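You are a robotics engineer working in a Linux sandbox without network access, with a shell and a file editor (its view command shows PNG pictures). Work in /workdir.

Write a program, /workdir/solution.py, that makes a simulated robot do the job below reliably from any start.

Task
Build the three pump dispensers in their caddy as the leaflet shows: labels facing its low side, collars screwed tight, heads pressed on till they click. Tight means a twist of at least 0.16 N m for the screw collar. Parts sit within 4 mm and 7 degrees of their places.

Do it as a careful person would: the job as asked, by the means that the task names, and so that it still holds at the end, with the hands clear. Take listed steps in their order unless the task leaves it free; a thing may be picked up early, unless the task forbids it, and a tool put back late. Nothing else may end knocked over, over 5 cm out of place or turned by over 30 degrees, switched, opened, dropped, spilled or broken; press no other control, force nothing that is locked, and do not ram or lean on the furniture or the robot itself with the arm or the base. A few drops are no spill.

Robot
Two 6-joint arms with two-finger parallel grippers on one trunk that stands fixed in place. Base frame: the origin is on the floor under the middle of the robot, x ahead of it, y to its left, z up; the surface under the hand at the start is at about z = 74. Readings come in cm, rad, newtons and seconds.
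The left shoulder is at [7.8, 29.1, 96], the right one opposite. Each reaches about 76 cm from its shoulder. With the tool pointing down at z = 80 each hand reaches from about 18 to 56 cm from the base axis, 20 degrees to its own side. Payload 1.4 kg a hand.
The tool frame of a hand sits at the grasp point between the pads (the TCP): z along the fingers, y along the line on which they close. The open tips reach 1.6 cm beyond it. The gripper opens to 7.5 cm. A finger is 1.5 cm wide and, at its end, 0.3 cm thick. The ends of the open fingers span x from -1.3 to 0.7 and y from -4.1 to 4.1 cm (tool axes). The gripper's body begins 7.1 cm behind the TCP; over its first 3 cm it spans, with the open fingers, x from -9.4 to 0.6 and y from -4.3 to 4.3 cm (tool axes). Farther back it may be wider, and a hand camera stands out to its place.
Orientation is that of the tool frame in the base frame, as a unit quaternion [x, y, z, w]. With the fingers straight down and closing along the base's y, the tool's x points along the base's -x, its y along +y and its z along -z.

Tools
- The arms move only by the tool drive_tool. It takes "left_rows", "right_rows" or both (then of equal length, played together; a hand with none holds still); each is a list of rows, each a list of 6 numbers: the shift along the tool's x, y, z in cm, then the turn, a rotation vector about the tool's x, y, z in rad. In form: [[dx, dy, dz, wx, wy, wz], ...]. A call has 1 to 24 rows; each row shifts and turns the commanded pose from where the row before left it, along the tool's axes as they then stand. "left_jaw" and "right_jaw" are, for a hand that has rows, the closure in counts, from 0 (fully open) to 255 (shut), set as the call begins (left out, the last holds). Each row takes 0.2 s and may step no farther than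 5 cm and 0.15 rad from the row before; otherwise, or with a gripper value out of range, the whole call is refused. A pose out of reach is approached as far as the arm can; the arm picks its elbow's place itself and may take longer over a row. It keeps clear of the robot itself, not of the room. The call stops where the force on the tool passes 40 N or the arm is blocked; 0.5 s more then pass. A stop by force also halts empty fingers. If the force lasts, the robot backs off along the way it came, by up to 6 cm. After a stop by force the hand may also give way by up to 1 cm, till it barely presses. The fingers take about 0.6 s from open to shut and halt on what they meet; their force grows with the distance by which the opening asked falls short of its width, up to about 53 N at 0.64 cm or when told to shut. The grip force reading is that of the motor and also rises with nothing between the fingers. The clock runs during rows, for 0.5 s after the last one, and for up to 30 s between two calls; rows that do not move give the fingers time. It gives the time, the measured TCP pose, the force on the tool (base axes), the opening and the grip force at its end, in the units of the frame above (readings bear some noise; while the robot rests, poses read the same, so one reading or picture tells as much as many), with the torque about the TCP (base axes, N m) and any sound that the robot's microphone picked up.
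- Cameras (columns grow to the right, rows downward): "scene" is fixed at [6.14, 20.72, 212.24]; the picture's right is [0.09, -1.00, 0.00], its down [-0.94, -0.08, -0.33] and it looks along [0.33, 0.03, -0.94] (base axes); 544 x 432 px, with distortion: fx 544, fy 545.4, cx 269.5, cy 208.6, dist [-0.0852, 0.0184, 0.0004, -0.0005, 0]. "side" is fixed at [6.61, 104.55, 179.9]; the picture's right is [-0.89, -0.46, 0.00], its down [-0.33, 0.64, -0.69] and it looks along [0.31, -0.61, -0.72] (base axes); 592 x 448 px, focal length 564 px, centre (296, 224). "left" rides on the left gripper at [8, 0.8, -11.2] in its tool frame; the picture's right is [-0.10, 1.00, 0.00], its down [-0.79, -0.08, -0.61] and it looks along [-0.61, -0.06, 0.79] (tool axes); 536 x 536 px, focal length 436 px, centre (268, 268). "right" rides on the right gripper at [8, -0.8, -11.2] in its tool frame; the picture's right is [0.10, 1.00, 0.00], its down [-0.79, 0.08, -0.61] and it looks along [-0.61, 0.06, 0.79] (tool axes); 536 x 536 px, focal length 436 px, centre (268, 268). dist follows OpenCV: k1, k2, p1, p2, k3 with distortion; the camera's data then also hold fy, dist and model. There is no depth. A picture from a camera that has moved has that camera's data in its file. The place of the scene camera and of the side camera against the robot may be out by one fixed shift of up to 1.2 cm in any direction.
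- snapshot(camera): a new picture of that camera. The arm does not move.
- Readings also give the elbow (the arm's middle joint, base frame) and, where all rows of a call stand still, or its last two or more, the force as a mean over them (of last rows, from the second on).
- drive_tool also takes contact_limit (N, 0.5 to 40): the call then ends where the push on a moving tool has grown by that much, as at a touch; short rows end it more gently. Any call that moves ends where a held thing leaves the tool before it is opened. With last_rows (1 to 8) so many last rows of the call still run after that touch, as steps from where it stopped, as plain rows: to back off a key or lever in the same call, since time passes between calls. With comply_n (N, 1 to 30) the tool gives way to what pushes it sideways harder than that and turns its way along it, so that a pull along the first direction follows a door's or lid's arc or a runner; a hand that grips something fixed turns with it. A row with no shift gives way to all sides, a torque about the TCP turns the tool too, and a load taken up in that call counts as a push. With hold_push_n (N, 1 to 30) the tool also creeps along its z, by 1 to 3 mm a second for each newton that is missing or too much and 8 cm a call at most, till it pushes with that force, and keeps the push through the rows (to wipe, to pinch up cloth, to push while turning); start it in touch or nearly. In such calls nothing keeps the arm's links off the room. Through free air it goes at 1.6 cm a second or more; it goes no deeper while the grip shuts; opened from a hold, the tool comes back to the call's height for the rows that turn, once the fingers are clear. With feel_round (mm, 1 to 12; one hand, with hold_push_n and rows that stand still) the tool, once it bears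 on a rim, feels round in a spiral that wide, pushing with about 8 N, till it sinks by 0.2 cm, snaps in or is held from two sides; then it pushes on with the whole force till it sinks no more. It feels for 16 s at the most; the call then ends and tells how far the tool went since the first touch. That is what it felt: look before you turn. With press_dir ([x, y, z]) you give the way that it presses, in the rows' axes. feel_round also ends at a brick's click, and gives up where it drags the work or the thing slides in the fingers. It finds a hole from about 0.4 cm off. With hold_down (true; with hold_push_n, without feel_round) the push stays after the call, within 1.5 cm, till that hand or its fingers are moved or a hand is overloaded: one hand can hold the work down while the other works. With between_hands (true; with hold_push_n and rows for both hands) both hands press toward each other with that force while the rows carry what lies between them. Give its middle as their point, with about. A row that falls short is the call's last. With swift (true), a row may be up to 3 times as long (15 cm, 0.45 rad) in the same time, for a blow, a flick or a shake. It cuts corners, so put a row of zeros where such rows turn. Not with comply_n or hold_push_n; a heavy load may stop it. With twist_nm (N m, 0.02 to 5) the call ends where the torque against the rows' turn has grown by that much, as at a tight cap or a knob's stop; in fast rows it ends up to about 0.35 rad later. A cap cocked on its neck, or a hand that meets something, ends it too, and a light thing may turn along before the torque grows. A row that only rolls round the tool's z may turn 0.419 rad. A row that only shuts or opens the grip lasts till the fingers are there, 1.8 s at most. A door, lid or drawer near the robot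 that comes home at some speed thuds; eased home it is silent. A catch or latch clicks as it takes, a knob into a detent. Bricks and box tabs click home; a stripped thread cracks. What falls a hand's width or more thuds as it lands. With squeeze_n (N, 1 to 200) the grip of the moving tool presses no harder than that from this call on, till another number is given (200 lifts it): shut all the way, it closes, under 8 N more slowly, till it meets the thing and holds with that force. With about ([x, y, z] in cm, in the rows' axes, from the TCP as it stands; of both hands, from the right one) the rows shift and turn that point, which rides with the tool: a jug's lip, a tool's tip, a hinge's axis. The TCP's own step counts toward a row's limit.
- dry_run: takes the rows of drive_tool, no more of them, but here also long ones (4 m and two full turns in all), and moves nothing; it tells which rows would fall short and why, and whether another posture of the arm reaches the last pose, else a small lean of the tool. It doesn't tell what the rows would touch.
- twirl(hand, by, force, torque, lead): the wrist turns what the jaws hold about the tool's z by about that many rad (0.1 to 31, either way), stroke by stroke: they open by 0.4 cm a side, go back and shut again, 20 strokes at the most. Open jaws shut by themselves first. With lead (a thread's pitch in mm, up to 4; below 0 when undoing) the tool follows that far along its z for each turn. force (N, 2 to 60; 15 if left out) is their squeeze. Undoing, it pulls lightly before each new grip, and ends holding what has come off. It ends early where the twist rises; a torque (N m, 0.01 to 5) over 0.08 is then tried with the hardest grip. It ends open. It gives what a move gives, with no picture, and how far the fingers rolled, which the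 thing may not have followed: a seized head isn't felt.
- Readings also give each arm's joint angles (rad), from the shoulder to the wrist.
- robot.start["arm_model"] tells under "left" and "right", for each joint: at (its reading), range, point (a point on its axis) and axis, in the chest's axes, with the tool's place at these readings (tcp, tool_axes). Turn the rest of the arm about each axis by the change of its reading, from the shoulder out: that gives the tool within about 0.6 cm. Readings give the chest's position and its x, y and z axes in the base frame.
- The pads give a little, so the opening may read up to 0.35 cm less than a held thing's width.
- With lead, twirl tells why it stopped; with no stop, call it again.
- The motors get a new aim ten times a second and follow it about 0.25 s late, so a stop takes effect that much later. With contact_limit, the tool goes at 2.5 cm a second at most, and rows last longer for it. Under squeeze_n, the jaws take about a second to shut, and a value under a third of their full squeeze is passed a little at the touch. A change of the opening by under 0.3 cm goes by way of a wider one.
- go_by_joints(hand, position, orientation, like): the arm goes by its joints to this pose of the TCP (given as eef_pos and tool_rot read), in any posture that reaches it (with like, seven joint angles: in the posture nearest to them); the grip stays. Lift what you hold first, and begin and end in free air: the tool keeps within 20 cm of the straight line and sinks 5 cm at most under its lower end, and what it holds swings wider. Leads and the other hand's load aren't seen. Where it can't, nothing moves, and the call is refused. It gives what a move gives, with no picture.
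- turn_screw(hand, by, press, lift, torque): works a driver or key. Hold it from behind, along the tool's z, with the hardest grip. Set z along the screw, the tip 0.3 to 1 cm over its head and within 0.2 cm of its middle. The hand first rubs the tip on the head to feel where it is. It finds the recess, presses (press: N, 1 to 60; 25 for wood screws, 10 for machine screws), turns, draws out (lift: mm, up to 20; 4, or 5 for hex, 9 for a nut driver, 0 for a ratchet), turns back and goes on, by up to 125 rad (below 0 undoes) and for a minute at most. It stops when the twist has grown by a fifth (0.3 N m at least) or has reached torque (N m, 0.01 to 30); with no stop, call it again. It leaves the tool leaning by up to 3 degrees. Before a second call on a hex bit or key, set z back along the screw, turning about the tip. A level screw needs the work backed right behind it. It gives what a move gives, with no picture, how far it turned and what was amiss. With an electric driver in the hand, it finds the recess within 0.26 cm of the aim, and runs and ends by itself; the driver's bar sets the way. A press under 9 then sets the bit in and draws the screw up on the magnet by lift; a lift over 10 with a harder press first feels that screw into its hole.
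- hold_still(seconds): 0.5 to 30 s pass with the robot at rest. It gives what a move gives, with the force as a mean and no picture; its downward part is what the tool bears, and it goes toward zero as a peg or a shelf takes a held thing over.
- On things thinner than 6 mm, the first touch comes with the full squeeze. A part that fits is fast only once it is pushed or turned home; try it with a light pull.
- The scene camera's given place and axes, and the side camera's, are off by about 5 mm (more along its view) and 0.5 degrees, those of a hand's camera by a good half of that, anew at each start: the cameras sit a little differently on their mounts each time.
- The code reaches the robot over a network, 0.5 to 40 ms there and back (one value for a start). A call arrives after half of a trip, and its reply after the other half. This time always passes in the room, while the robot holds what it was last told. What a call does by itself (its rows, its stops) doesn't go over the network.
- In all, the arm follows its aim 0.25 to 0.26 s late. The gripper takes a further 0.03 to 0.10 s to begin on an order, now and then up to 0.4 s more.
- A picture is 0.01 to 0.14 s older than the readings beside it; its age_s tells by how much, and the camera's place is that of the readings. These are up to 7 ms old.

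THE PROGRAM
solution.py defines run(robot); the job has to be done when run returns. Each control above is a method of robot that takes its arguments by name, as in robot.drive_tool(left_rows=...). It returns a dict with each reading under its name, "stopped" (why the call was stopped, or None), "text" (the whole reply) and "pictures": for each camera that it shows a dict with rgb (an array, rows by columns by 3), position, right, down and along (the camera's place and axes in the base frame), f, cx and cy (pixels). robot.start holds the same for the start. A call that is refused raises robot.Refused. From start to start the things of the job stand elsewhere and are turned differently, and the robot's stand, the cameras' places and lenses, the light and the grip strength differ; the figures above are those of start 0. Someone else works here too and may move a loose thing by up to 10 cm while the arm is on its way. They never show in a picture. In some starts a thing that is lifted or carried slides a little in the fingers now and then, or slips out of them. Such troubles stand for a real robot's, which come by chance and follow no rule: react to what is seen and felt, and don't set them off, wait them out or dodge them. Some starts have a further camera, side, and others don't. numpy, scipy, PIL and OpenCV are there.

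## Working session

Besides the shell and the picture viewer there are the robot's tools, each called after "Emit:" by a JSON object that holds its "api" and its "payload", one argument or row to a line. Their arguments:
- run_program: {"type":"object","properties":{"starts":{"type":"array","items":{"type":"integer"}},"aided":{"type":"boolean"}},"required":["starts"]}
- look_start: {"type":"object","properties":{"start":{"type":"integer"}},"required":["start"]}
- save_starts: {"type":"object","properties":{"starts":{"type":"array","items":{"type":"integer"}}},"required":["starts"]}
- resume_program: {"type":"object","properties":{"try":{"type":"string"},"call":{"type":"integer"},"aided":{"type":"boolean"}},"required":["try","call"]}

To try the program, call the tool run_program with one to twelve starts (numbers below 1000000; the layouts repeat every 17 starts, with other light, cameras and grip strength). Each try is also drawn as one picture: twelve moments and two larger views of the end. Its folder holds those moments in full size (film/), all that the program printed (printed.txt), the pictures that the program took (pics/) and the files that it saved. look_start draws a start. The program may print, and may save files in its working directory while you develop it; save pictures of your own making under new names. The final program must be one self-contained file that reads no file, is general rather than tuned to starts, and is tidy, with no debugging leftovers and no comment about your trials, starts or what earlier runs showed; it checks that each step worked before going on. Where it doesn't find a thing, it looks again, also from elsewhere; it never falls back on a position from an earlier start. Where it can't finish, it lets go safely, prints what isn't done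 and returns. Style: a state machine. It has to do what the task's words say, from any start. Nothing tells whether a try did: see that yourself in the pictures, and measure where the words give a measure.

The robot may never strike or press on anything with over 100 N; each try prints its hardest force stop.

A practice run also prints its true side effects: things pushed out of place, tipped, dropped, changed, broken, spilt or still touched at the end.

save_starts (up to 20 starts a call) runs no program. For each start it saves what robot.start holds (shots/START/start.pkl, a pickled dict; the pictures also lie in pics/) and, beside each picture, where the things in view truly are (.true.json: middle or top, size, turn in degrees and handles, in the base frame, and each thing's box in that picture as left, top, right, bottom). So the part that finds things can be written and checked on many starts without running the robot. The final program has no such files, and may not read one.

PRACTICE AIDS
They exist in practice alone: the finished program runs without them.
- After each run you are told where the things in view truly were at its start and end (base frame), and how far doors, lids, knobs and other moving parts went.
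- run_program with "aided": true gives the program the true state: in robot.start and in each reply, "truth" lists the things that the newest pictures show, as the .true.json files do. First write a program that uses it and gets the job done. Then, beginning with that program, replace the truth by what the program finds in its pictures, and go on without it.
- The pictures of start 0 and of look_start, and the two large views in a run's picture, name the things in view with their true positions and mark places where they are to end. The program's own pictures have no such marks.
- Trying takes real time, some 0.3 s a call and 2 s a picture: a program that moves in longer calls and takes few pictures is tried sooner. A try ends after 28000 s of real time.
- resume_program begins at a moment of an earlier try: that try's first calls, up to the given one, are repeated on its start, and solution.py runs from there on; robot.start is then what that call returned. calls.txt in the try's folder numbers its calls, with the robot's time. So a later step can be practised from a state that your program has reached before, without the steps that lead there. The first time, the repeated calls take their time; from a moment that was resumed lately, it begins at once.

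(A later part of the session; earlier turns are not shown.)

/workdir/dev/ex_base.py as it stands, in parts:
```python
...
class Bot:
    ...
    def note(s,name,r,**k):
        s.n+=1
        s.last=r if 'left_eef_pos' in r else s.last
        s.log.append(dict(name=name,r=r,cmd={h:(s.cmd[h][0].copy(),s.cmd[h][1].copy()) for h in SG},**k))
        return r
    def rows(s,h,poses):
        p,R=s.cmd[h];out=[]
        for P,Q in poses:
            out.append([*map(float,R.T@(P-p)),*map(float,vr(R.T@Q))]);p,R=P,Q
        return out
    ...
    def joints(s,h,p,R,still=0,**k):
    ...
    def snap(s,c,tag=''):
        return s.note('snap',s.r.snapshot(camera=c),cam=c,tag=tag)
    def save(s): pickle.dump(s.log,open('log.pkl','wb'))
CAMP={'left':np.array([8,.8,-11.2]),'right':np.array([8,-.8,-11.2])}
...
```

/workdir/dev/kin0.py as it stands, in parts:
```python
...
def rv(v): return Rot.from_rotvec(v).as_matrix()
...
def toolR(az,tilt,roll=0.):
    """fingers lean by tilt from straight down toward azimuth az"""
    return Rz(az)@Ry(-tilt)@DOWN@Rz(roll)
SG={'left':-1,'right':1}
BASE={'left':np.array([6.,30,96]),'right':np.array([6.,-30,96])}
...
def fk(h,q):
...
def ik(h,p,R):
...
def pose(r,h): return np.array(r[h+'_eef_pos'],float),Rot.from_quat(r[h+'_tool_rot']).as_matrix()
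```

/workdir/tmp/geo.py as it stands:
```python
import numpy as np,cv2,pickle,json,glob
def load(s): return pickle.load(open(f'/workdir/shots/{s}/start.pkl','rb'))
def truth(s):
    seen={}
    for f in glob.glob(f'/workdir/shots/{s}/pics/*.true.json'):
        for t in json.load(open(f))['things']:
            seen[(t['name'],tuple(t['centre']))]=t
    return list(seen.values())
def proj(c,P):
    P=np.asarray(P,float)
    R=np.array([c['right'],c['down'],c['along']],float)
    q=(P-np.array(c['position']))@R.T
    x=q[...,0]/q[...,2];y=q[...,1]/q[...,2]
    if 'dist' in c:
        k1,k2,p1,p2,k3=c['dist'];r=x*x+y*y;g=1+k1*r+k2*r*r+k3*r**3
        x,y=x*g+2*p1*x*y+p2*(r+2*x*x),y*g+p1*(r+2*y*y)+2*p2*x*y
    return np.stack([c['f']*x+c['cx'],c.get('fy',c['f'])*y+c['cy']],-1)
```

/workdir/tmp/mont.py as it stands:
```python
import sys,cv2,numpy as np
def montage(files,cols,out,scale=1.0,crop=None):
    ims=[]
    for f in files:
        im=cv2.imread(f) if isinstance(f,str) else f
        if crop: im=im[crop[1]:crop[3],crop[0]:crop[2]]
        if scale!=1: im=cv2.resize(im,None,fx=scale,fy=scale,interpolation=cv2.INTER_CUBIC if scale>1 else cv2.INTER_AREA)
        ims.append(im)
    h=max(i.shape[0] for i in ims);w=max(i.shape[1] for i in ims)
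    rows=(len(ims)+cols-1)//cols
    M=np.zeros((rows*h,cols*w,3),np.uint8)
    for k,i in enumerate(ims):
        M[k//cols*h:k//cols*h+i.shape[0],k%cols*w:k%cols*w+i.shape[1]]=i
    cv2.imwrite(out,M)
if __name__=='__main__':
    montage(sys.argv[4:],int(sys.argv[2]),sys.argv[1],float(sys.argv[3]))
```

```bash
cd /workdir; ls runs/003_start0 runs/003_start0/pics | head -70; cut -c1-260 runs/003_start0/printed.txt | head -75; head -20 runs/003_start0/calls.txt
```

```text
runs/003_start0:
calls.txt
film
film.png
log.pkl
pics
printed.txt
solution.py

runs/003_start0/pics:
000_left.json
000_left.png
000_right.json
000_right.png
000_scene.json
000_scene.png
000_side.json
000_side.png
004_left.json
004_left.png
045_left.json
045_left.png
050_left.json
050_left.png
054_left.json
054_left.png
059_left.json
059_left.png
064_left.json
064_left.png
069_left.json
069_left.png
073_left.json
073_left.png
078_left.json
078_left.png
085_right.json
085_right.png
090_right.json
090_right.png
094_right.json
094_right.png
099_right.json
099_right.png
104_right.json
104_right.png
108_right.json
108_right.png
109_scene.json
109_scene.png
110_side.json
110_side.png
zero left t 0.8 p [29.37 15.71 98.65] dp [0.01 0.01 0.  ] dR [0. 0. 0.] F [0.2, 0.1, 0.6] open 7.49 0.0
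0.8445234298706055 ['stopped', 'text', 't', 'left_eef_pos', 'left_tool_rot', 'left_force', 'left_mean force', 'left_moment', 'left_opening', 'left_grip_force', 'left_joint angles', 'left_elbow', 'right_eef_pos', 'right_tool_rot', 'right_force', 'right_mean for
zero left t 1.6 p [29.37 15.71 98.65] dp [0.01 0.01 0.  ] dR [0. 0. 0.] F [0.5, 0.2, 0.4] open 7.49 0.2
1.457695722579956 ['stopped', 'text', 't', 'left_eef_pos', 'left_tool_rot', 'left_force', 'left_mean force', 'left_moment', 'left_opening', 'left_grip_force', 'left_joint angles', 'left_elbow', 'right_eef_pos', 'right_tool_rot', 'right_force', 'right_mean forc
zero left t 2.4 p [29.37 15.71 98.65] dp [0.01 0.01 0.  ] dR [0. 0. 0.] F [-0.4, 0.7, -0.1] open 7.49 0.0
2.1869194507598877 ['stopped', 'text', 't', 'left_eef_pos', 'left_tool_rot', 'left_force', 'left_mean force', 'left_moment', 'left_opening', 'left_grip_force', 'left_joint angles', 'left_elbow', 'right_eef_pos', 'right_tool_rot', 'right_force', 'right_mean for
t: 2.4
left_eef_pos: [29.37, 15.71, 98.65]
left_tool_rot: [0.004, 1.0, -0.005, 0.0]
left_force: [-0.4, 0.7, -0.1]
left_mean force: [-0.09, 0.06, -0.23]
left_moment: [0.02, 0.0, -0.01]
left_opening: 7.49
left_grip_force: 0.0
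left_joint angles: [0.471, 0.148, 0.0, 1.639, 1.349, 1.56, 0.463]
left_elbow: [11.32, 27.17, 122.04]
right_eef_pos: [30.96, -11.84, 98.69]
right_tool_rot: [-0.004, 1.0, 0.005, -0.003]
right_force: [0.7, 0.6, -0.1]
right_mean force: [0.02, 0.33, 0.15]
right_moment: [0.0, -0.03, 0.0]
right_opening: 7.53
right_grip_force: 0.0
right_joint angles: [0.55, 0.281, 0.0, 1.477, 1.384, 1.559, 0.541]
right_elbow: [13.97, -24.83, 121.37]
left joints allow a turn about the tool's z of: [2.618, -1.571]
chest position: [-0.01, -0.01, 96.0]
chest axes: [[1.0, 0.0, 0.0], [0.0, 1.0, 0.0], [0.0, 0.0, 1.0]]
3.396651268005371 taken ['stopped', 'text', 'taken', 'truth', 'pictures']
+y left t 3.4 p [29.42 20.39 98.59] dp [ 0.06 -0.31 -0.06] dR [0.231 0.464 1.373] F [2.1, 0.0, 1.3] open 7.49 0.0
zero left t 4.1 p [29.41 20.53 98.58] dp [ 0.05 -0.17 -0.07] dR [0.231 0.459 0.341] F [1.7, 0.0, 0.8] open 7.49 0.1
-y left t 5.0 p [28.92 16.32 98.58] dp [-0.44  0.62 -0.07] dR [ 0.116  0.336 -1.491] F [-0.8, 0.7, -1.3] open 7.49 0.0
zero left t 5.8 p [28.91 16.2  98.61] dp [-0.45  0.5  -0.04] dR [ 0.116  0.342 -0.345] F [-1.2, 0.9, -0.7] open 7.49 0.1
+y left t 6.8 p [29.59 20.35 98.56] dp [ 0.23 -0.35 -0.09] dR [0.231 0.35  1.373] F [2.2, -1.0, 0.4] open 7.49 0.0
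zero left t 7.5 p [29.53 20.49 98.54] dp [ 0.17 -0.21 -0.11] dR [0.231 0.459 0.227] F [0.0, -1.4, 0.0] open 7.49 0.2
-y left t 8.4 p [29.08 16.25 98.61] dp [-0.28  0.55 -0.04] dR [ 0.     0.107 -1.49 ] F [-1.1, -0.7, -0.5] open 7.49 0.0
zero left t 9.2 p [29.12 16.1  98.67] dp [-0.24  0.4   0.02] dR [ 0.    -0.002 -0.458] F [-2.1, 0.8, -1.5] open 7.49 0.0
+.2y left t 10.0 p [29.14 16.11 98.68] dp [-0.22  0.21  0.03] dR [ 0.    -0.002 -0.344] F [-1.4, 0.4, 0.3] open 7.49 0.0
+.2y left t 10.7 p [29.2  16.2  98.69] dp [-0.16  0.1   0.04] dR [-0.    -0.001 -0.229] F [-1.2, 0.4, -0.3] open 7.49 0.0
+.2y left t 11.5 p [29.23 16.25 98.69] dp [-0.13 -0.05  0.04] dR [-0.    -0.115 -0.114] F [-0.7, -0.5, -1.7] open 7.49 0.0
+.2y left t 12.2 p [29.25 16.25 98.68] dp [-0.11 -0.25  0.03] dR [-0.    -0.115 -0.114] F [0.1, 0.5, 0.1] open 7.49 0.1
+.2y left t 13.0 p [29.36 16.46 98.69] dp [ 0.   -0.24  0.04] dR [-0.    -0.114  0.115] F [-1.0, -1.0, 0.1] open 7.49 0.1
+.2y left t 13.7 p [29.39 16.56 98.67] dp [ 0.03 -0.34  0.02] dR [-0.    -0.114  0.115] F [1.8, -0.5, 0.0] open 7.49 0.1
+.2x left t 14.5 p [29.45 16.69 98.67] dp [-0.11 -0.21  0.02] dR [-0.    -0.114  0.115] F [0.1, -1.1, 0.2] open 7.49 0.0
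+.2x left t 15.2 p [29.49 16.76 98.66] dp [-0.27 -0.14  0.01] dR [-0.    -0.114  0.115] F [-1.1, 0.3, -0.7] open 7.49 0.0
+.2x left t 16.0 p [29.53 16.82 98.68] dp [-0.43 -0.08  0.03] dR [0.    0.001 0.115] F [-1.9, 1.3, -0.7] open 7.49 0.1
+.2x left t 16.7 p [29.65 16.81 98.57] dp [-0.51 -0.09 -0.08] dR [0.115 0.115 0.114] F [-1.5, 0.0, -0.3] open 7.49 0.1
+.2x left t 17.5 p [29.92 16.82 98.61] dp [-0.44 -0.08 -0.04] dR [0.    0.001 0.229] F [-1.8, 0.8, -1.3] open 7.49 0.0
+.2x left t 18.2 p [30.03 16.79 98.55] dp [-0.53 -0.11 -0.1 ] dR [0.115 0.115 0.114] F [-1.4, -0.1, -1.0] open 7.49 0.0
+.2z left t 19.0 p [30.26 16.71 98.75] dp [-0.3  -0.19 -0.1 ] dR [-0.231 -0.342  0.116] F [-1.5, 0.1, -1.2] open 7.49 0.0
+.2z left t 19.7 p [30.27 16.72 98.98] dp [-0.29 -0.18 -0.07] dR [-0.231 -0.342  0.116] F [-2.0, 0.2, -0.6] open 7.49 0.1
+.2z left t 20.5 p [30.27 16.75 99.13] dp [-0.29 -0.15 -0.12] dR [-0.116 -0.343  0.116] F [-1.7, 1.0, -1.2] open 7.49 0.0
+.2z left t 21.2 p [30.34 16.73 99.36] dp [-0.22 -0.17 -0.09] dR [-0.231 -0.457  0.117] F [-1.8, -0.5, -1.2] open 7.49 0.2
+.2z left t 22.0 p [30.34 16.75 99.53] dp [-0.22 -0.15 -0.12] dR [-0.231 -0.457  0.117] F [-1.7, 1.0, 0.3] open 7.49 0.1
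+.2z left t 22.7 p [30.27 16.77 99.73] dp [-0.29 -0.13 -0.12] dR [-0.116 -0.342  0.231] F [-1.9, 1.0, -1.6] open 7.49 0.0
-.2z left t 23.5 p [30.29 16.77 99.76] dp [-0.27 -0.13  0.11] dR [-0.116 -0.342  0.231] F [-1.0, 0.1, -0.7] open 7.49 0.0
-.2z left t 24.2 p [30.31 16.76 99.75] dp [-0.25 -0.14  0.3 ] dR [-0.116 -0.342  0.231] F [-0.9, 0.0, -0.8] open 7.49 0.0
-.2z left t 25.0 p [30.33 16.77 99.72] dp [-0.23 -0.13  0.47] dR [-0.231 -0.342  0.231] F [0.1, -0.4, 1.6] open 7.49 0.0
-.2z left t 25.8 p [30.43 16.72 99.69] dp [-0.13 -0.18  0.64] dR [-0.347 -0.685  0.233] F [0.1, -0.6, 1.1] open 7.49 0.0
-.2z left t 26.5 p [30.45 16.7  99.57] dp [-0.11 -0.2   0.72] dR [-0.347 -0.685  0.233] F [0.2, -1.4, -0.1] open 7.49 0.1
-.2z left t 27.2 p [30.53 16.66 99.38] dp [-0.03 -0.24  0.73] dR [-0.347 -0.8    0.233] F [-0.5, -0.4, -0.4] open 7.49 0.2
 left t 30.5 p [41.04 34.43 92.17] dp [ 0.013 -0.02   0.873] dR [ 0.239 -1.1    0.819] F [0.3, -0.1, 1.6] open 7.49 0.0
 left t 33.4 p [41.24 34.38 86.62] dp [-0.176  0.193  1.07 ] dR [0.115 0.006 0.691] F [0.3, 0.1, -0.5] open 7.49 0.0
 left t 36.7 p [29.34 35.65 90.58] dp [-0.16 -0.25  0.4 ] dR [ 0.125  0.937 -0.348] F [1.0, -0.9, 0.6] open 7.49 0.1
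 left t 40.0 p [33.08 50.79 89.77] dp [-0.163 -0.124  0.79 ] dR [ 0.173  0.528 -0.313] F [-0.7, 0.5, -0.1] open 7.49 0.1
 left t 45.2 p [43.26 19.32 78.6 ] dp [-0.254 -0.173  0.98 ] dR [-0.228  0.842 -0.154] F [0.4, 0.0, -0.1] open 7.49 0.0
 left t 49.7 p [41.36 19.87 77.34] dp [-0.431 -0.182  0.629] dR [ 0.094  1.488 -0.152] F [0.4, 0.4, -0.1] open 7.49 0.0
 left t 54.2 p [42.62 10.41 78.35] dp [-0.239  0.037  0.771] dR [0.328 1.097 0.282] F [0.7, 0.0, 0.6] open 7.49 0.1
 left t 58.5 p [58.08 29.95 92.43] dp [ 0.001 -0.003  1.331] dR [-0.031 -0.354  0.676] F [0.2, -0.3, 0.7] open 7.49 0.0
 right t 67.9 p [44.7  -9.21 89.01] dp [-0.366  0.132  0.739] dR [0.313 0.844 0.037] F [-0.3, 1.0, -0.8] open 7.53 0.1
 right t 70.8 p [ 49.79 -11.36  87.37] dp [-0.533  0.014  0.291] dR [-0.292  1.391  0.219] F [-0.7, 1.2, 0.4] open 7.53 0.0
 right t 73.8 p [ 50.55 -11.05  90.53] dp [-0.181  0.149  1.419] dR [ 0.286 -0.354  0.158] F [-0.5, -0.7, -0.1] open 7.53 0.1
 right t 77.5 p [39.08 -6.38 78.31] dp [-0.128 -0.113  1.08 ] dR [-0.141  0.436  0.248] F [0.3, -0.2, 0.3] open 7.53 0.0
 right t 81.8 p [28.68 -5.12 78.19] dp [-0.294 -0.214  0.96 ] dR [-0.581  0.745  0.622] F [-0.1, -0.4, -0.6] open 7.53 0.1
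 right t 86.3 p [ 32.44 -16.38  77.96] dp [-0.265 -0.182  0.73 ] dR [-0.358  0.974  0.017] F [-0.7, -0.1, -0.6] open 7.53 0.0
1 0.8 s drive_tool
2 1.6 s drive_tool
3 2.4 s drive_tool
4 2.4 s snapshot
5 3.4 s drive_tool
6 4.1 s drive_tool
7 5.0 s drive_tool
8 5.8 s drive_tool
9 6.8 s drive_tool
10 7.5 s drive_tool
11 8.4 s drive_tool
12 9.2 s drive_tool
13 10.0 s drive_tool
14 10.7 s drive_tool
15 11.5 s drive_tool
16 12.2 s drive_tool
17 13.0 s drive_tool
18 13.7 s drive_tool
19 14.5 s drive_tool
20 15.2 s drive_tool
```

```bash
cd /workdir; P=runs/003_start0/pics; python3 tmp/mont.py tmp/m1.png 3 1 $P/0{45,50,54,59,64,69}_left.png; python3 tmp/mont.py tmp/m2.png 3 1 $P/{085,090,094,099,104,108}_right.png;  python3 tmp/mont.py tmp/m3.png 1 2 $P/078_left.png
```

```text
(no output)
```

View /workdir/tmp/m1.png

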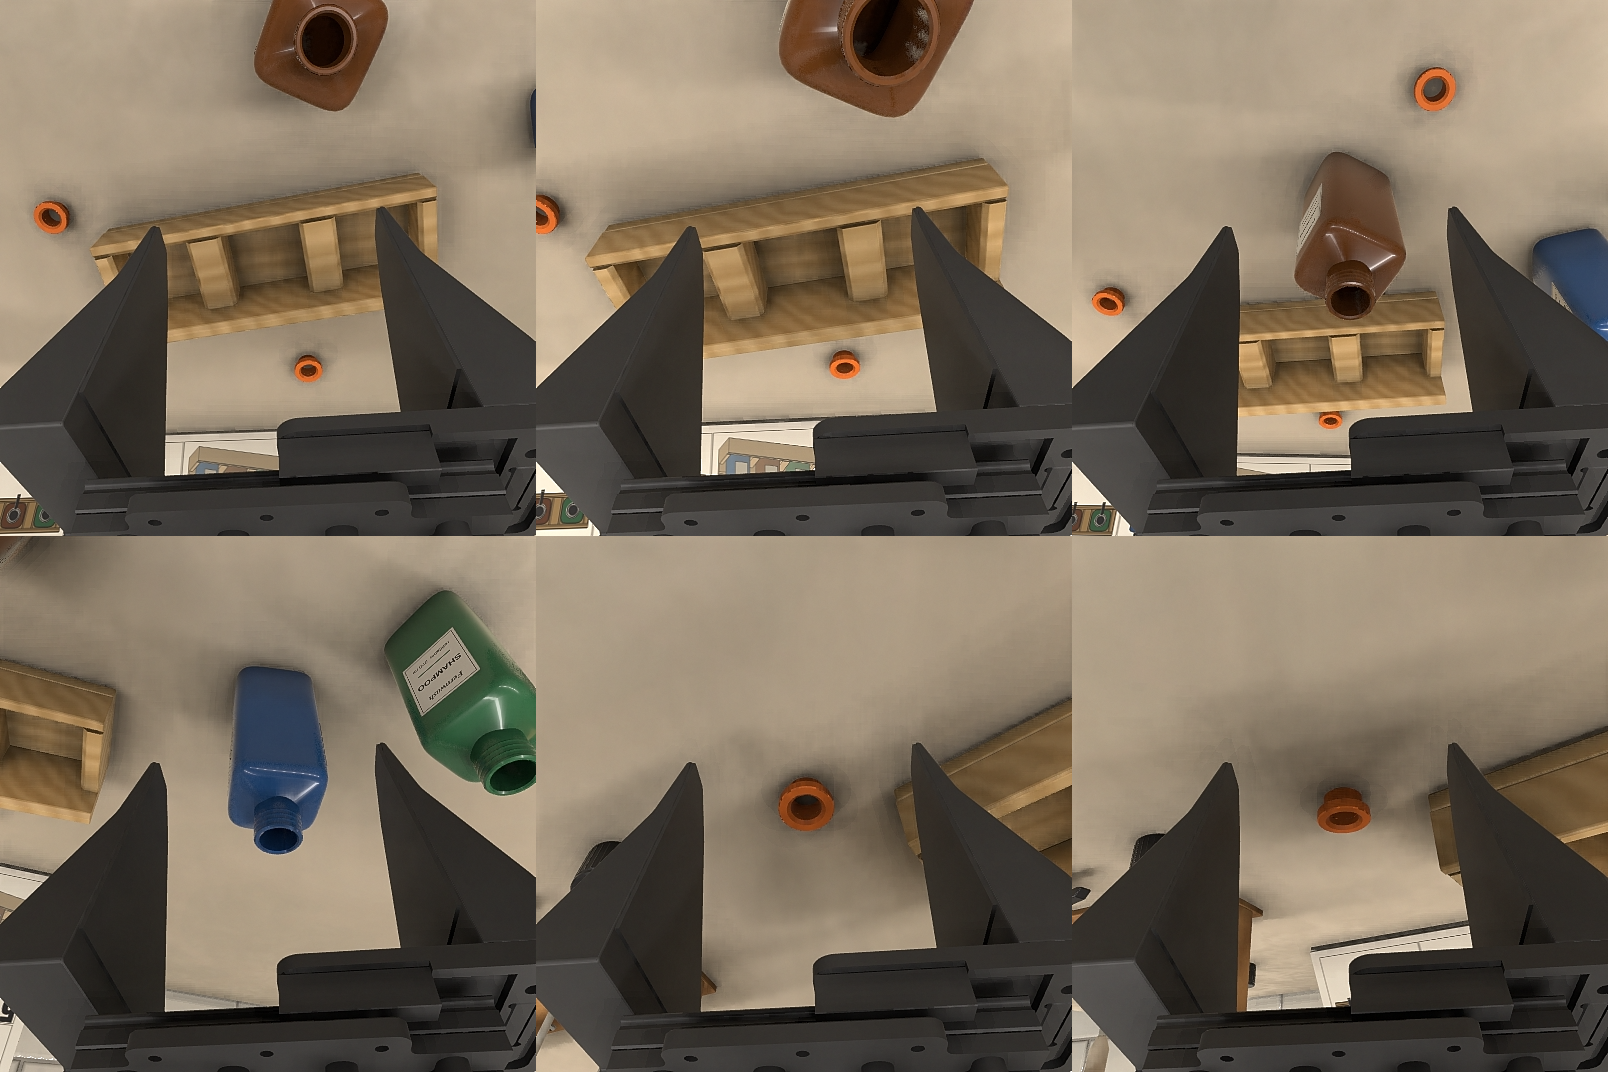

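View /workdir/tmp/m2.png

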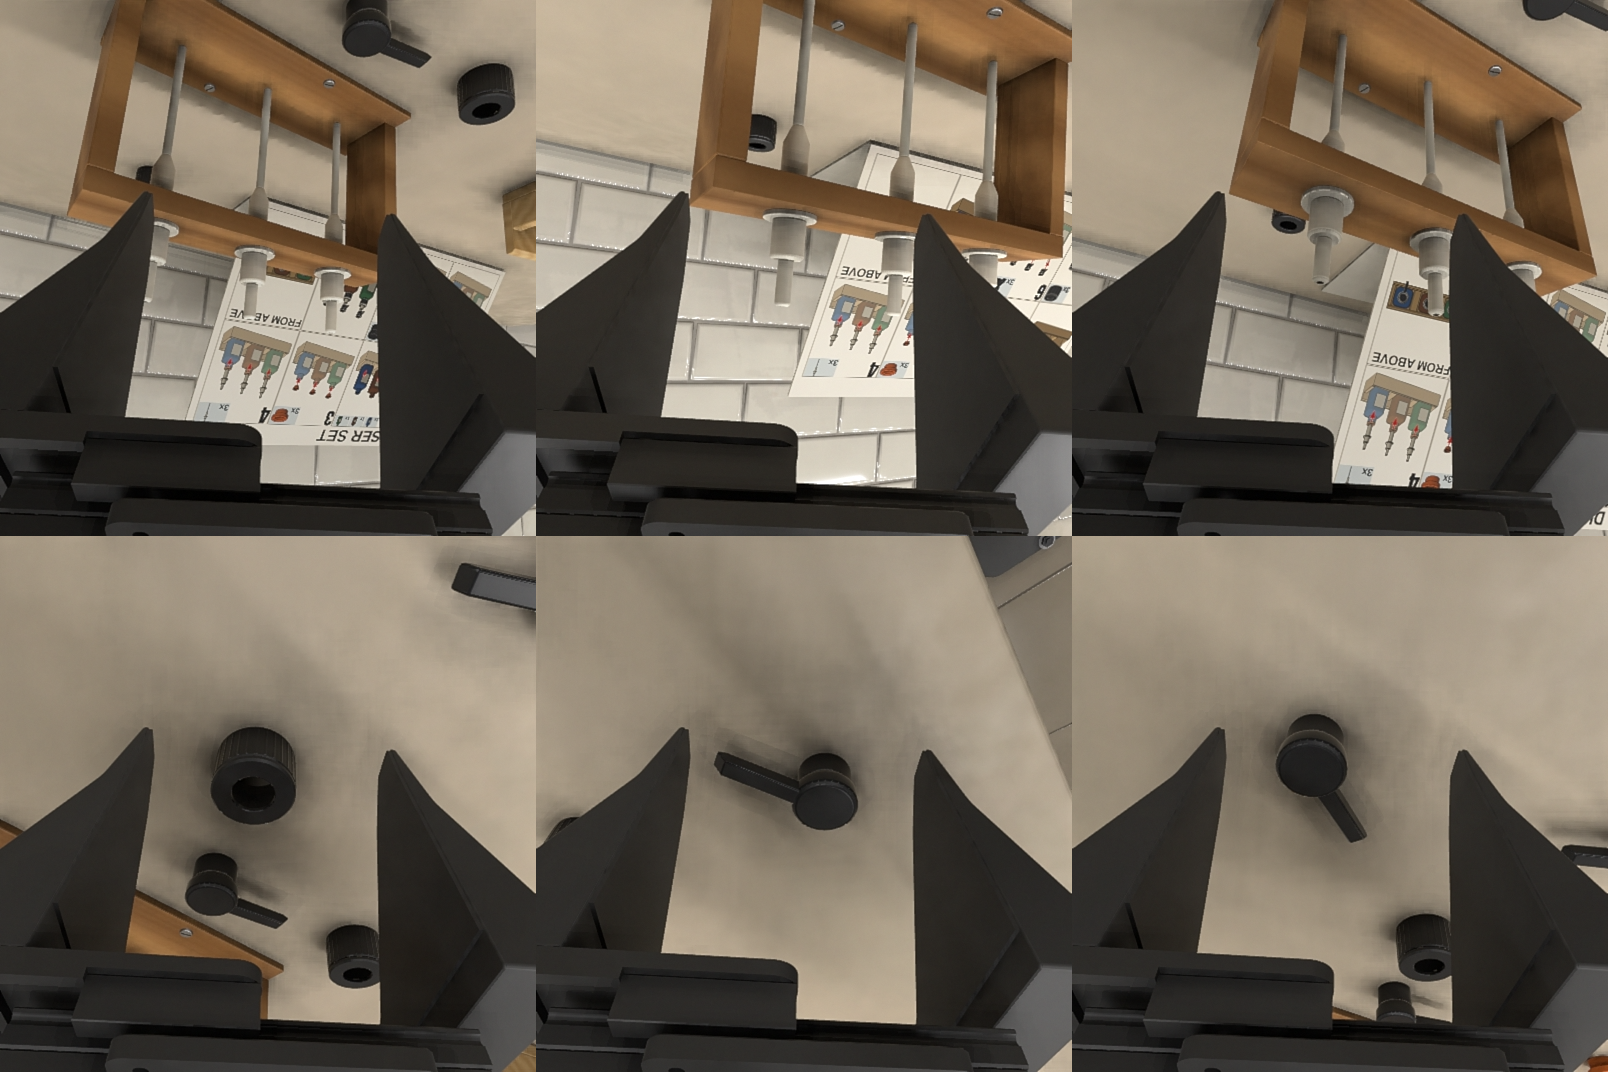

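View /workdir/tmp/m3.png

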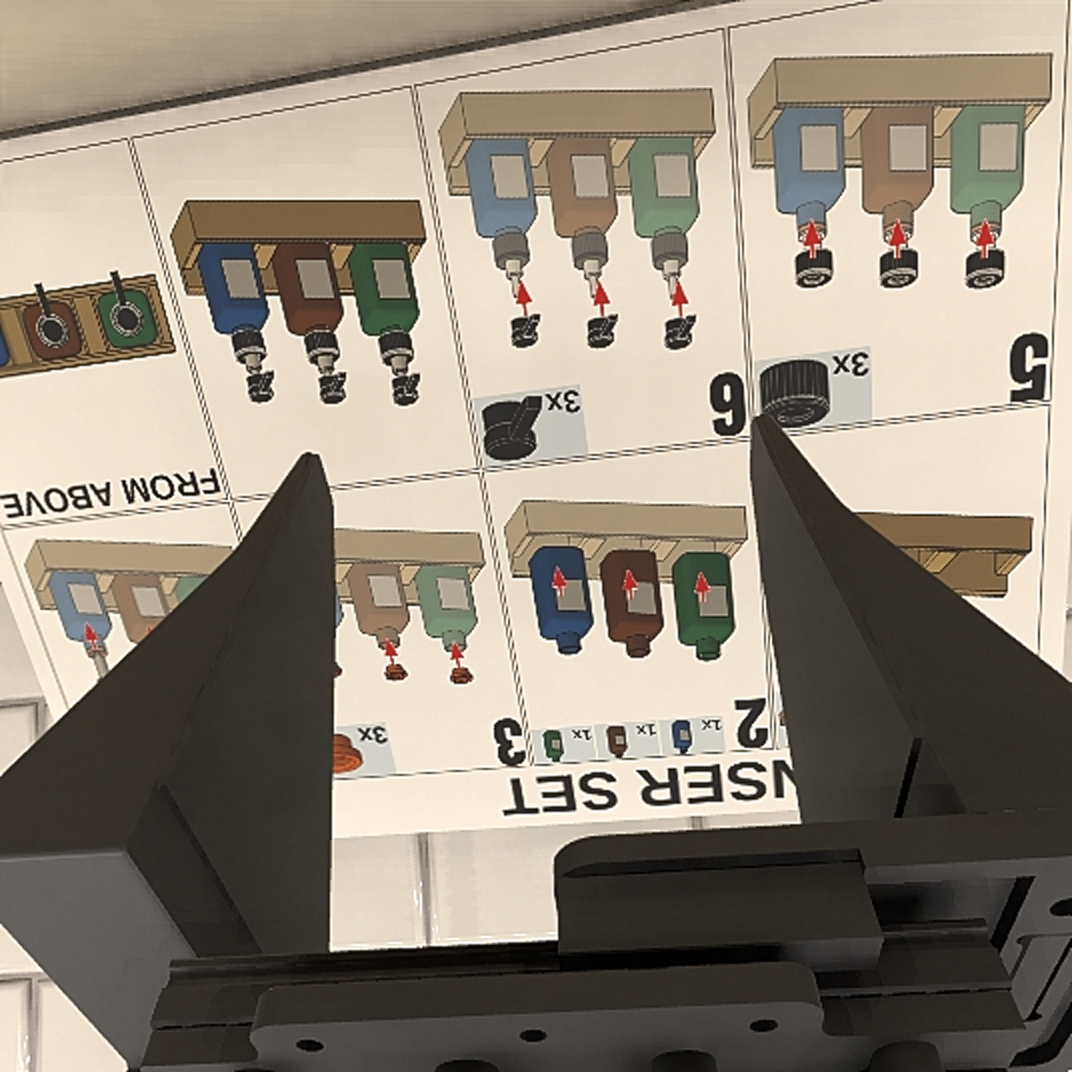

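```bash
cd /workdir; cat > tmp/crop.py <<'E'
import sys,cv2,numpy as np
sys.path.insert(0,'/workdir/tmp')
from mont import montage
def crop(f,cx,cy,h,scale,gamma=1.0,flip=True):
    im=cv2.imread(f) if isinstance(f,str) else f
    im=cv2.copyMakeBorder(im,h,h,h,h,cv2.BORDER_CONSTANT)[cy:cy+2*h,cx:cx+2*h]
    im=cv2.resize(im,None,fx=scale,fy=scale,interpolation=cv2.INTER_CUBIC)
    im=(255*(im/255.)**gamma).astype(np.uint8)
    return im[::-1,::-1] if flip else im
E
python3 - <<'E'
import sys; sys.path.insert(0,'tmp')
from crop import *
P='runs/003_start0/pics/'
montage([crop(P+'064_left.png',270,268,50,5,.8),crop(P+'069_left.png',272,275,50,5,.8),crop(P+'099_right.png',254,240,62,4,.5),crop(P+'104_right.png',252,255,83,3,.5),crop(P+'090_right.png',255,215,125,2,1),crop(P+'059_left.png',495,225,50,5,.7)],3,'tmp/m1.png')
E
```

```text
(no output)
```

View /workdir/tmp/m1.png

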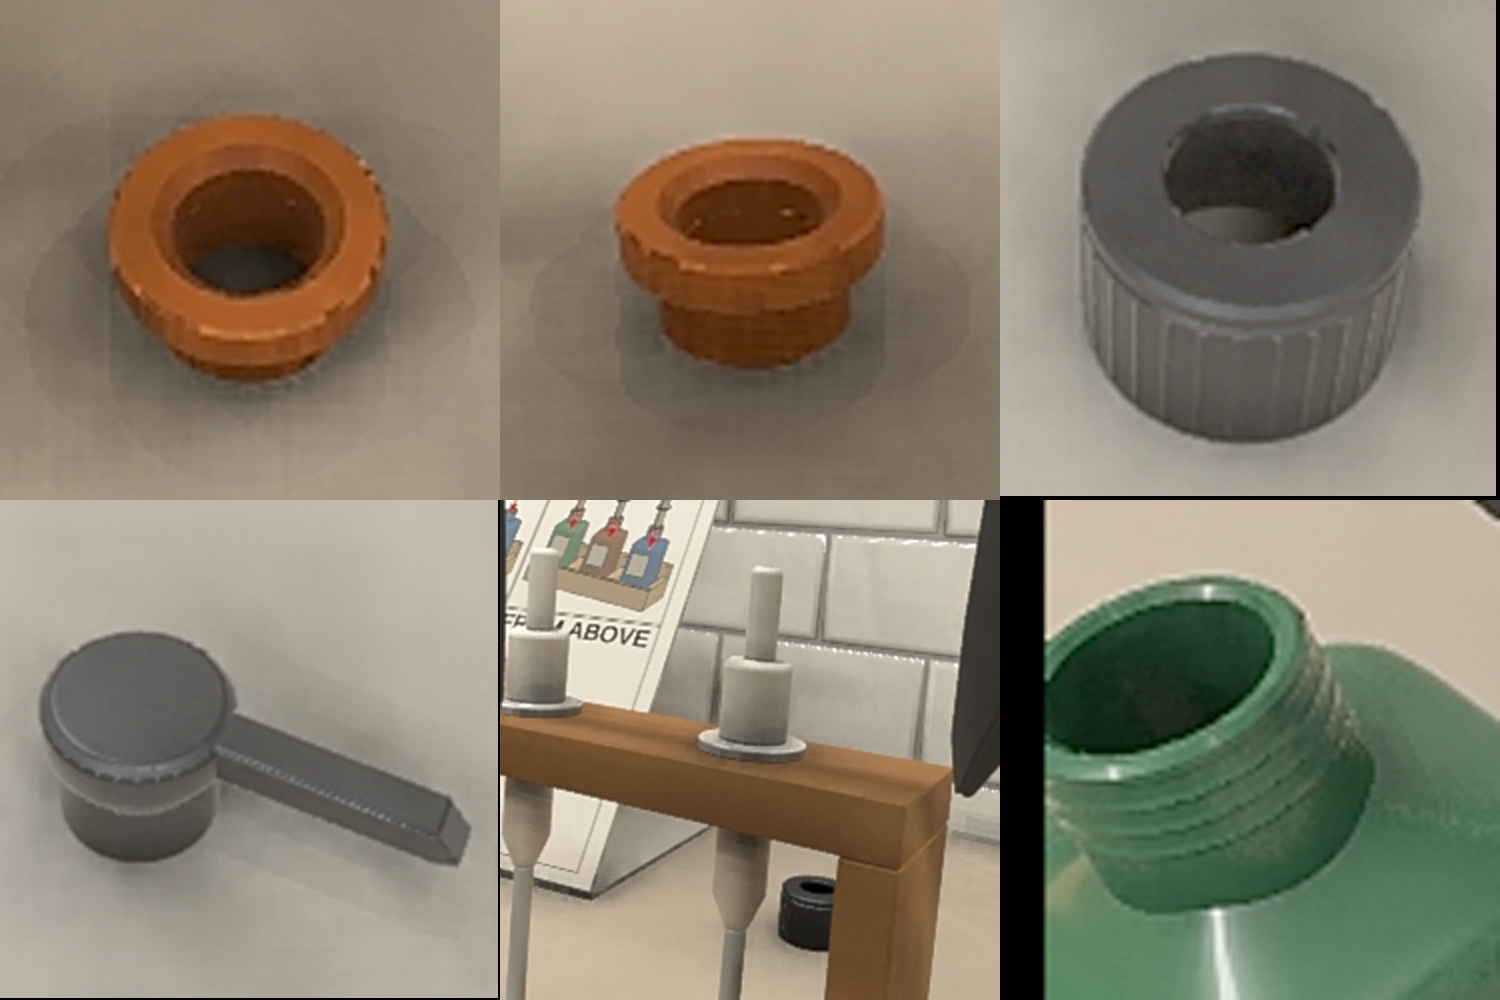

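```bash
cd /workdir; cat > dev/ex2.py <<'E'
def both(b,qs,n=1):
    a={}
    for h,q in qs.items():
        P=fk(h,q);a[h+'_rows']=b.rows(h,[P]*n);b.cmd[h]=P
    return b.note('stair',b.r.drive_tool(**a))
def run(robot):
    b=Bot(robot);rng=np.random.default_rng(int(b.last['left_eef_pos'][0]*100))
    try:
        T=[t for t in b.last['truth']] if isinstance(b.last['truth'],list) else b.last['truth']['things']
        b.joints('left',(42,40,97),toolR(.3,.3));b.joints('right',(42,-30,97),toolR(0,.3))
        q0={h:ik(h,*b.cmd[h]) for h in SG}
        d=0
        for step in [.004]*10+[-.004]*20+[.004]*10+[0]*4+[.03,0,0,-.03,0,0]:
            d+=step;both(b,{h:q0[h]+d*np.array([1,-1,1,2,2,2]) for h in SG})
        for j in [60,120,180,220,255,0]:
            z=[[0]*6]*3
            b.note('jaw',robot.drive_tool(left_rows=z,right_rows=z,left_jaw=j,right_jaw=j));b.snap('left','jaw');b.snap('right','jaw')
        for h,o in (('left','right'),('right','left')):
            s=-SG[o]
            b.joints(o,(12,s*62,104),toolR(s*1.3,.3))
            k=0
            while k<30:
                t=T[rng.integers(len(T))];t2=T[rng.integers(len(T))];c=(np.array(t['centre'])+t2['centre'])/2
                az=math.atan2(*(c-BASE[h])[[1,0]])
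                R=rv(np.r_[rng.uniform(-.3,.3,2),0])@toolR(az,rng.uniform(-.1,.4),rng.uniform(-1.6,1.6))
                ray=np.array([-.45,0,.89])
                p=c-R@(CAMP[h]+ray*rng.uniform(30,42))
                cam=p+R@CAMP[h]
                if p[2]<95 or cam[2]<97 or p[0]>55 or cam[0]>58 or p[0]<22 or cam[0]<18 or ik(h,p,R) is None or s*p[1]>25:continue
                q=ik(h,p,R);qa=ik(h,*b.cmd[h])
                if qa is not None and min(fk(h,qa+(q-qa)*u)[0][2] for u in np.linspace(0,1,10))<94:continue
                b.joints(h,p,R,still=2);b.snap(h,'cal');k+=1
        b.snap('scene');b.snap('side')
    finally: b.save()
E
cat dev/kin0.py dev/ex_base.py dev/ex2.py > solution.py; python3 -c "
import pickle
L=pickle.load(open('runs/003_start0/log.pkl','rb'))
print(type(L[3]['r']['truth']), str(L[3]['r']['truth'])[:300]); print(L[0]['r'].keys())
"
```

```text
<class 'list'> [{'name': 'caddy', 'centre': [48.7, 34.2, 77.1], 'size': [23.4, 7.2, 6.2], 'yaw': -79.0, 'tilt': 0, 'foot_top_z': [74.0, 80.2]}, {'name': 'green bottle', 'centre': [30.2, 61.0, 80.1], 'size': [5.1, 5.1, 12.2], 'yaw': 173.0, 'tilt': 0, 'foot_top_z': [74.0, 86.2]}, {'name': 'neck seal', 'centre': [46.
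dict_keys(['stopped', 'text', 't', 'left_eef_pos', 'left_tool_rot', 'left_force', 'left_mean force', 'left_moment', 'left_opening', 'left_grip_force', 'left_joint angles', 'left_elbow', 'right_eef_pos', 'right_tool_rot', 'right_force', 'right_mean force', 'right_moment', 'right_opening', 'right_grip_force', 'right_joint angles', 'right_elbow', "left joints allow a turn about the tool's z of", 'chest position', 'chest axes', 'truth', 'pictures'])
```

Emit:
{"api": "run_program", "payload": {
  "starts": [2,12,11],
  "aided": true
}}

```text
start 2: the program ran to its end; ended at 246 s after 195 calls; force stops 0; side effects: none; picture: runs/004_start2/film.png
truly, at the start (base frame, cm): caddy middle [51.1, 9.0, 77.1], turned -89.0 degrees; green bottle middle [50.0, 39.4, 80.1], turned -93.0 degrees; neck seal middle [55.8, 44.1, 74.6], turned -18.0 degrees; pump middle [55.0, -12.0, 82.4], turned -90.0 degrees; brown bottle middle [31.0, 48.4, 80.1], turned 78.0 degrees; neck seal middle [32.8, -10.7, 74.6], turned -19.0 degrees; pump middle [55.0, -18.0, 82.4], turned -90.0 degrees; blue bottle middle [29.5, 36.6, 80.1], turned -24.0 degrees; neck seal middle [32.1, 14.3, 74.6], turned 61.0 degrees; pump middle [55.0, -24.0, 82.4], turned -90.0 degrees; screw collar middle [36.6, 8.8, 75.1], turned -125.0 degrees; pump head middle [39.2, 23.0, 75.1], turned 79.0 degrees; screw collar middle [59.4, 1.4, 75.1], turned -138.0 degrees; pump head middle [25.3, 13.3, 75.1], turned -179.0 degrees; screw collar middle [41.5, -3.1, 75.1], turned -123.0 degrees; pump head middle [42.4, -13.1, 75.1], turned -85.0 degrees
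truly, at the end (base frame, cm): caddy middle [51.1, 9.0, 77.1], turned -89.0 degrees; green bottle middle [50.0, 39.4, 80.1], turned -93.0 degrees; neck seal middle [55.8, 44.1, 74.6], turned -18.0 degrees; pump middle [55.0, -12.0, 82.4], turned -90.0 degrees; brown bottle middle [31.0, 48.4, 80.1], turned 78.0 degrees; neck seal middle [32.8, -10.7, 74.6], turned -19.0 degrees; pump middle [55.0, -18.0, 82.4], turned -90.0 degrees; blue bottle middle [29.5, 36.6, 80.1], turned -24.0 degrees; neck seal middle [32.1, 14.3, 74.6], turned 61.0 degrees; pump middle [55.0, -24.0, 82.4], turned -90.0 degrees; screw collar middle [36.6, 8.8, 75.1], turned -125.0 degrees; pump head middle [39.2, 23.0, 75.1], turned 79.0 degrees; screw collar middle [59.4, 1.4, 75.1], turned -138.0 degrees; pump head middle [25.3, 13.3, 75.1], turned -179.0 degrees; screw collar middle [41.5, -3.1, 75.1], turned -123.0 degrees; pump head middle [42.4, -13.1, 75.1], turned -85.0 degrees

start 12: the program ran to its end; ended at 245 s after 198 calls; force stops 0; side effects: none; picture: runs/004_start12/film.png
truly, at the start (base frame, cm): caddy middle [49.2, 22.8, 77.1], turned 112.0 degrees; green bottle middle [36.7, 31.0, 80.1], turned -171.0 degrees; neck seal middle [29.7, 32.0, 74.6], turned -146.0 degrees; pump middle [50.0, -7.0, 82.4], turned -90.0 degrees; brown bottle middle [40.7, 45.9, 80.1], turned -100.0 degrees; neck seal middle [43.3, 53.8, 74.6], turned -69.0 degrees; pump middle [50.0, -13.0, 82.4], turned -90.0 degrees; blue bottle middle [23.5, 38.6, 80.1], turned 111.0 degrees; neck seal middle [27.5, -4.2, 74.6], turned 51.0 degrees; pump middle [50.0, -19.0, 82.4], turned -90.0 degrees; screw collar middle [41.8, 7.0, 75.1], turned 90.0 degrees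; pump head middle [37.4, 18.1, 75.1], turned 157.0 degrees; screw collar middle [21.6, -10.3, 75.1], turned -159.0 degrees; pump head middle [36.1, 2.4, 75.1], turned 87.0 degrees; screw collar middle [41.4, -3.6, 75.1], turned 83.0 degrees; pump head middle [29.2, 19.4, 75.1], turned 72.0 degrees
truly, at the end (base frame, cm): caddy middle [49.2, 22.8, 77.1], turned 112.0 degrees; green bottle middle [36.7, 31.0, 80.1], turned -171.0 degrees; neck seal middle [29.7, 32.0, 74.6], turned -146.0 degrees; pump middle [50.0, -7.0, 82.4], turned -90.0 degrees; brown bottle middle [40.7, 45.9, 80.1], turned -100.0 degrees; neck seal middle [43.3, 53.8, 74.6], turned -69.0 degrees; pump middle [50.0, -13.0, 82.4], turned -90.0 degrees; blue bottle middle [23.5, 38.6, 80.1], turned 111.0 degrees; neck seal middle [27.5, -4.2, 74.6], turned 51.0 degrees; pump middle [50.0, -19.0, 82.4], turned -90.0 degrees; screw collar middle [41.8, 7.0, 75.1], turned 90.0 degrees; pump head middle [37.4, 18.1, 75.1], turned 157.0 degrees; screw collar middle [21.6, -10.3, 75.1], turned -159.0 degrees; pump head middle [36.1, 2.4, 75.1], turned 87.0 degrees; screw collar middle [41.4, -3.6, 75.1], turned 83.0 degrees; pump head middle [29.2, 19.4, 75.1], turned 72.0 degrees

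start 11: the program ran to its end; ended at 256 s after 195 calls; force stops 0; side effects: none; picture: runs/004_start11/film.png
truly, at the start (base frame, cm): caddy middle [47.1, 17.4, 77.1], turned -93.0 degrees; green bottle middle [45.4, 35.4, 80.1], turned 34.0 degrees; neck seal middle [27.2, 26.3, 74.6], turned -97.0 degrees; pump middle [55.0, -2.0, 82.4], turned -90.0 degrees; brown bottle middle [56.1, 48.0, 80.1], turned -80.0 degrees; neck seal middle [47.5, 42.2, 74.6], turned -8.0 degrees; pump middle [55.0, -8.0, 82.4], turned -90.0 degrees; blue bottle middle [69.7, 61.5, 80.1], turned -61.0 degrees; neck seal middle [35.2, 25.9, 74.6], turned -54.0 degrees; pump middle [55.0, -14.0, 82.4], turned -90.0 degrees; screw collar middle [35.5, 20.8, 75.1], turned -83.0 degrees; pump head middle [60.2, 12.7, 75.1], turned 91.0 degrees; screw collar middle [31.9, -11.5, 75.1], turned 153.0 degrees; pump head middle [30.2, 19.7, 75.1], turned -178.0 degrees; screw collar middle [32.9, -17.8, 75.1], turned -46.0 degrees; pump head middle [41.2, 0.4, 75.1], turned 39.0 degrees
truly, at the end (base frame, cm): caddy middle [47.1, 17.4, 77.1], turned -93.0 degrees; green bottle middle [45.4, 35.4, 80.1], turned 34.0 degrees; neck seal middle [27.2, 26.3, 74.6], turned -97.0 degrees; pump middle [55.0, -2.0, 82.4], turned -90.0 degrees; brown bottle middle [56.1, 48.0, 80.1], turned -80.0 degrees; neck seal middle [47.5, 42.2, 74.6], turned -8.0 degrees; pump middle [55.0, -8.0, 82.4], turned -90.0 degrees; blue bottle middle [69.7, 61.5, 80.1], turned -61.0 degrees; neck seal middle [35.2, 25.9, 74.6], turned -54.0 degrees; pump middle [55.0, -14.0, 82.4], turned -90.0 degrees; screw collar middle [35.5, 20.8, 75.1], turned -83.0 degrees; pump head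 middle [60.2, 12.7, 75.1], turned 91.0 degrees; screw collar middle [31.9, -11.5, 75.1], turned 153.0 degrees; pump head middle [30.2, 19.7, 75.1], turned -178.0 degrees; screw collar middle [32.9, -17.8, 75.1], turned -46.0 degrees; pump head middle [41.2, 0.4, 75.1], turned 39.0 degrees
```

```bash
cd /workdir; ls -la --time-style=full-iso runs/004_start*/log.pkl; df -h . | tail -1; python3 - <<'E'
import sys; sys.path[:0]=['tmp','dev']
from kin0 import *
np.set_printoptions(precision=0,suppress=True,linewidth=200)
L=pickle.load(open('runs/004_start2/log.pkl','rb'))
S=[e for e in L if e['name']=='stair']
for k,e in enumerate(S):
    if k%2 and k<38: continue
    o=[]
    for h in SG:
        qc=ik(h,*e['cmd'][h]);q=ik(h,*pose(e['r'],h));o.append((q-qc)*1000)
    print(k,e['r']['t'],*o)
E
```

```text
-rw-r--r-- 1 agent agent 64338893 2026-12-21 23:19:56.641864200 +0000 runs/004_start11/log.pkl
-rw-r--r-- 1 agent agent 64352295 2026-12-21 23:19:38.541863576 +0000 runs/004_start12/log.pkl
-rw-r--r-- 1 agent agent 64338836 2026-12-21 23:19:39.373863605 +0000 runs/004_start2/log.pkl
/dev/vda        252G  1.7G   80G   3% /
0 4.0 [-11. -19.  27.   1. -11. -14.] [ 1. -2. -2. 11. -6.  3.]
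2 5.7 [ -7. -11.  18. -14. -10. -12.] [ -4.   6.  -9.  -5. -13. -11.]
4 7.2 [-13.  -5.  12. -17. -17. -20.] [ -6.  14. -17. -13. -16. -13.]
6 8.7 [-12.   5.   1. -10. -19. -12.] [ -6.  19. -19. -14. -12. -15.]
8 10.2 [ -7.  11.  -4. -12. -12. -11.] [-10.  27. -20.  -7. -18. -14.]
10 11.7 [-5.  9. -2. -4. -4. -4.] [ -3.  21. -15.  -2.  -4.  -6.]
12 13.2 [ 0.  1.  6. 10.  9. 10.] [ 2. 13. -7. 14.  9.  9.]
14 14.7 [ 5. -5. 11. 17. 12.  9.] [ 8.  5.  1. 17. 12. 12.]
16 16.1 [ 13. -14.  21.  15.  18.  18.] [ 7. -2.  8. 14.  9. 11.]
18 18.0 [ 11. -16.  16.  19.  16.  16.] [  5. -10.  16.  14.   4.   9.]
20 19.5 [  8. -20.  21.  17.  12.  10.] [  9. -16.  20.  15.  15.  10.]
22 21.0 [  7. -20.  21.  18.  10.  11.] [ 10. -10.  15.  16.  14.  13.]
24 22.6 [  9. -21.  23.  15.  16.  15.] [  7. -13.  17.  18.  11.  11.]
26 24.3 [  6. -17.  18.  16.  12.   9.] [ 10. -11.   9.  19.  13.  11.]
28 25.9 [  9. -14.  11.  20.  14.  12.] [  9. -11.  15.  20.  12.  13.]
30 27.4 [  1. -13.  10.   9.   2.   1.] [  4. -12.  15.   3.   0.   1.]
32 28.9 [ -1.  -7.   3.  -7.  -8. -11.] [ -0.  -4.   8. -13. -10. -11.]
34 30.3 [ -8.   2.  -6. -17. -18. -15.] [ -4.   2.   2. -18. -10. -10.]
36 32.0 [-10.  10. -12. -15. -15. -15.] [ -5.  10.  -6. -22. -14. -13.]
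38 33.5 [ -8.  17. -11. -18. -12. -10.] [ -4.  19.  -9. -20. -11. -14.]
39 34.2 [ -7.  22. -13. -18. -15. -10.] [ -4.  18.  -3. -26. -10. -11.]
40 34.9 [ -7.  22. -13. -16. -12.  -8.] [ -5.  17.  -1. -25. -10.  -9.]
41 35.7 [ -7.  22. -13. -16. -12. -10.] [ -4.  16.  -1. -25. -10.  -9.]
42 36.4 [ -6.  22. -13. -16. -12. -10.] [ -3.  16.  -0. -25.  -8.  -8.]
43 37.1 [ -7.  20. -11. -16. -12. -10.] [ -3.  16.   0. -25.  -8.  -8.]
44 37.9 [ -6.  20. -17. -24. -24. -24.] [ -6.  19.  -5. -34. -24. -26.]
45 38.6 [ -5.  18. -17. -10. -11. -11.] [ -6.  21.  -8. -16. -13. -17.]
46 39.3 [ -5.  18. -16. -11. -11. -11.] [ -6.  20.  -8. -16. -13. -17.]
47 40.1 [ 15. -11.  12.  27.  24.  24.] [ 5. -9. 22. 21. 19. 18.]
48 40.8 [ 11. -13.  16.  12.  13.  14.] [  3. -10.  23.   6.  11.   6.]
49 41.5 [ 11. -12.  15.  12.  13.  14.] [  3. -10.  23.   6.  11.   6.]
```

```bash
cd /workdir; cat > tmp/logs.py <<'E'
import pickle,numpy as np
def snaps(run,tag=None):
    L=pickle.load(open(f'/workdir/runs/{run}/log.pkl','rb'));out=[];last=None
    for e in L:
        if e['name']=='snap':
            if tag is None or e['tag']==tag: out.append(dict(cam=e['cam'],pic=e['r']['pictures'][e['cam']],r=last,truth=e['r'].get('truth'),tag=e['tag']))
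        elif 'left_eef_pos' in e['r']: last=e['r']
    return out
E
python3 - <<'E'
import sys; sys.path[:0]=['tmp','dev']
from geo import *; from logs import *; from mont import montage
ims=[]
for s in (2,12,11):
    S=snaps(f'004_start{s}','cal');T=truth(s)
    for e in [S[1],S[7],S[33],S[41]]:
        im=e['pic']['rgb'][...,::-1].copy()
        for t in T:
            if (np.array(t['centre'])-e['pic']['position'])@e['pic']['along']>3:
                u=proj(e['pic'],t['centre']);cv2.drawMarker(im,tuple(int(x) for x in u),(255,0,255),cv2.MARKER_CROSS,14,2)
        ims.append(im)
montage(ims,4,'tmp/m1.png',.75)
S=snaps('004_start2','jaw')
print([e['r']['left_opening'] for e in S[::2]])
montage([e['pic']['rgb'][...,::-1] for e in S[0:10:2]+S[9:10]],3,'tmp/m2.png',.8)
E
```

```text
[5.7, 4.01, 2.19, 0.99, 0.0, 7.5]
```

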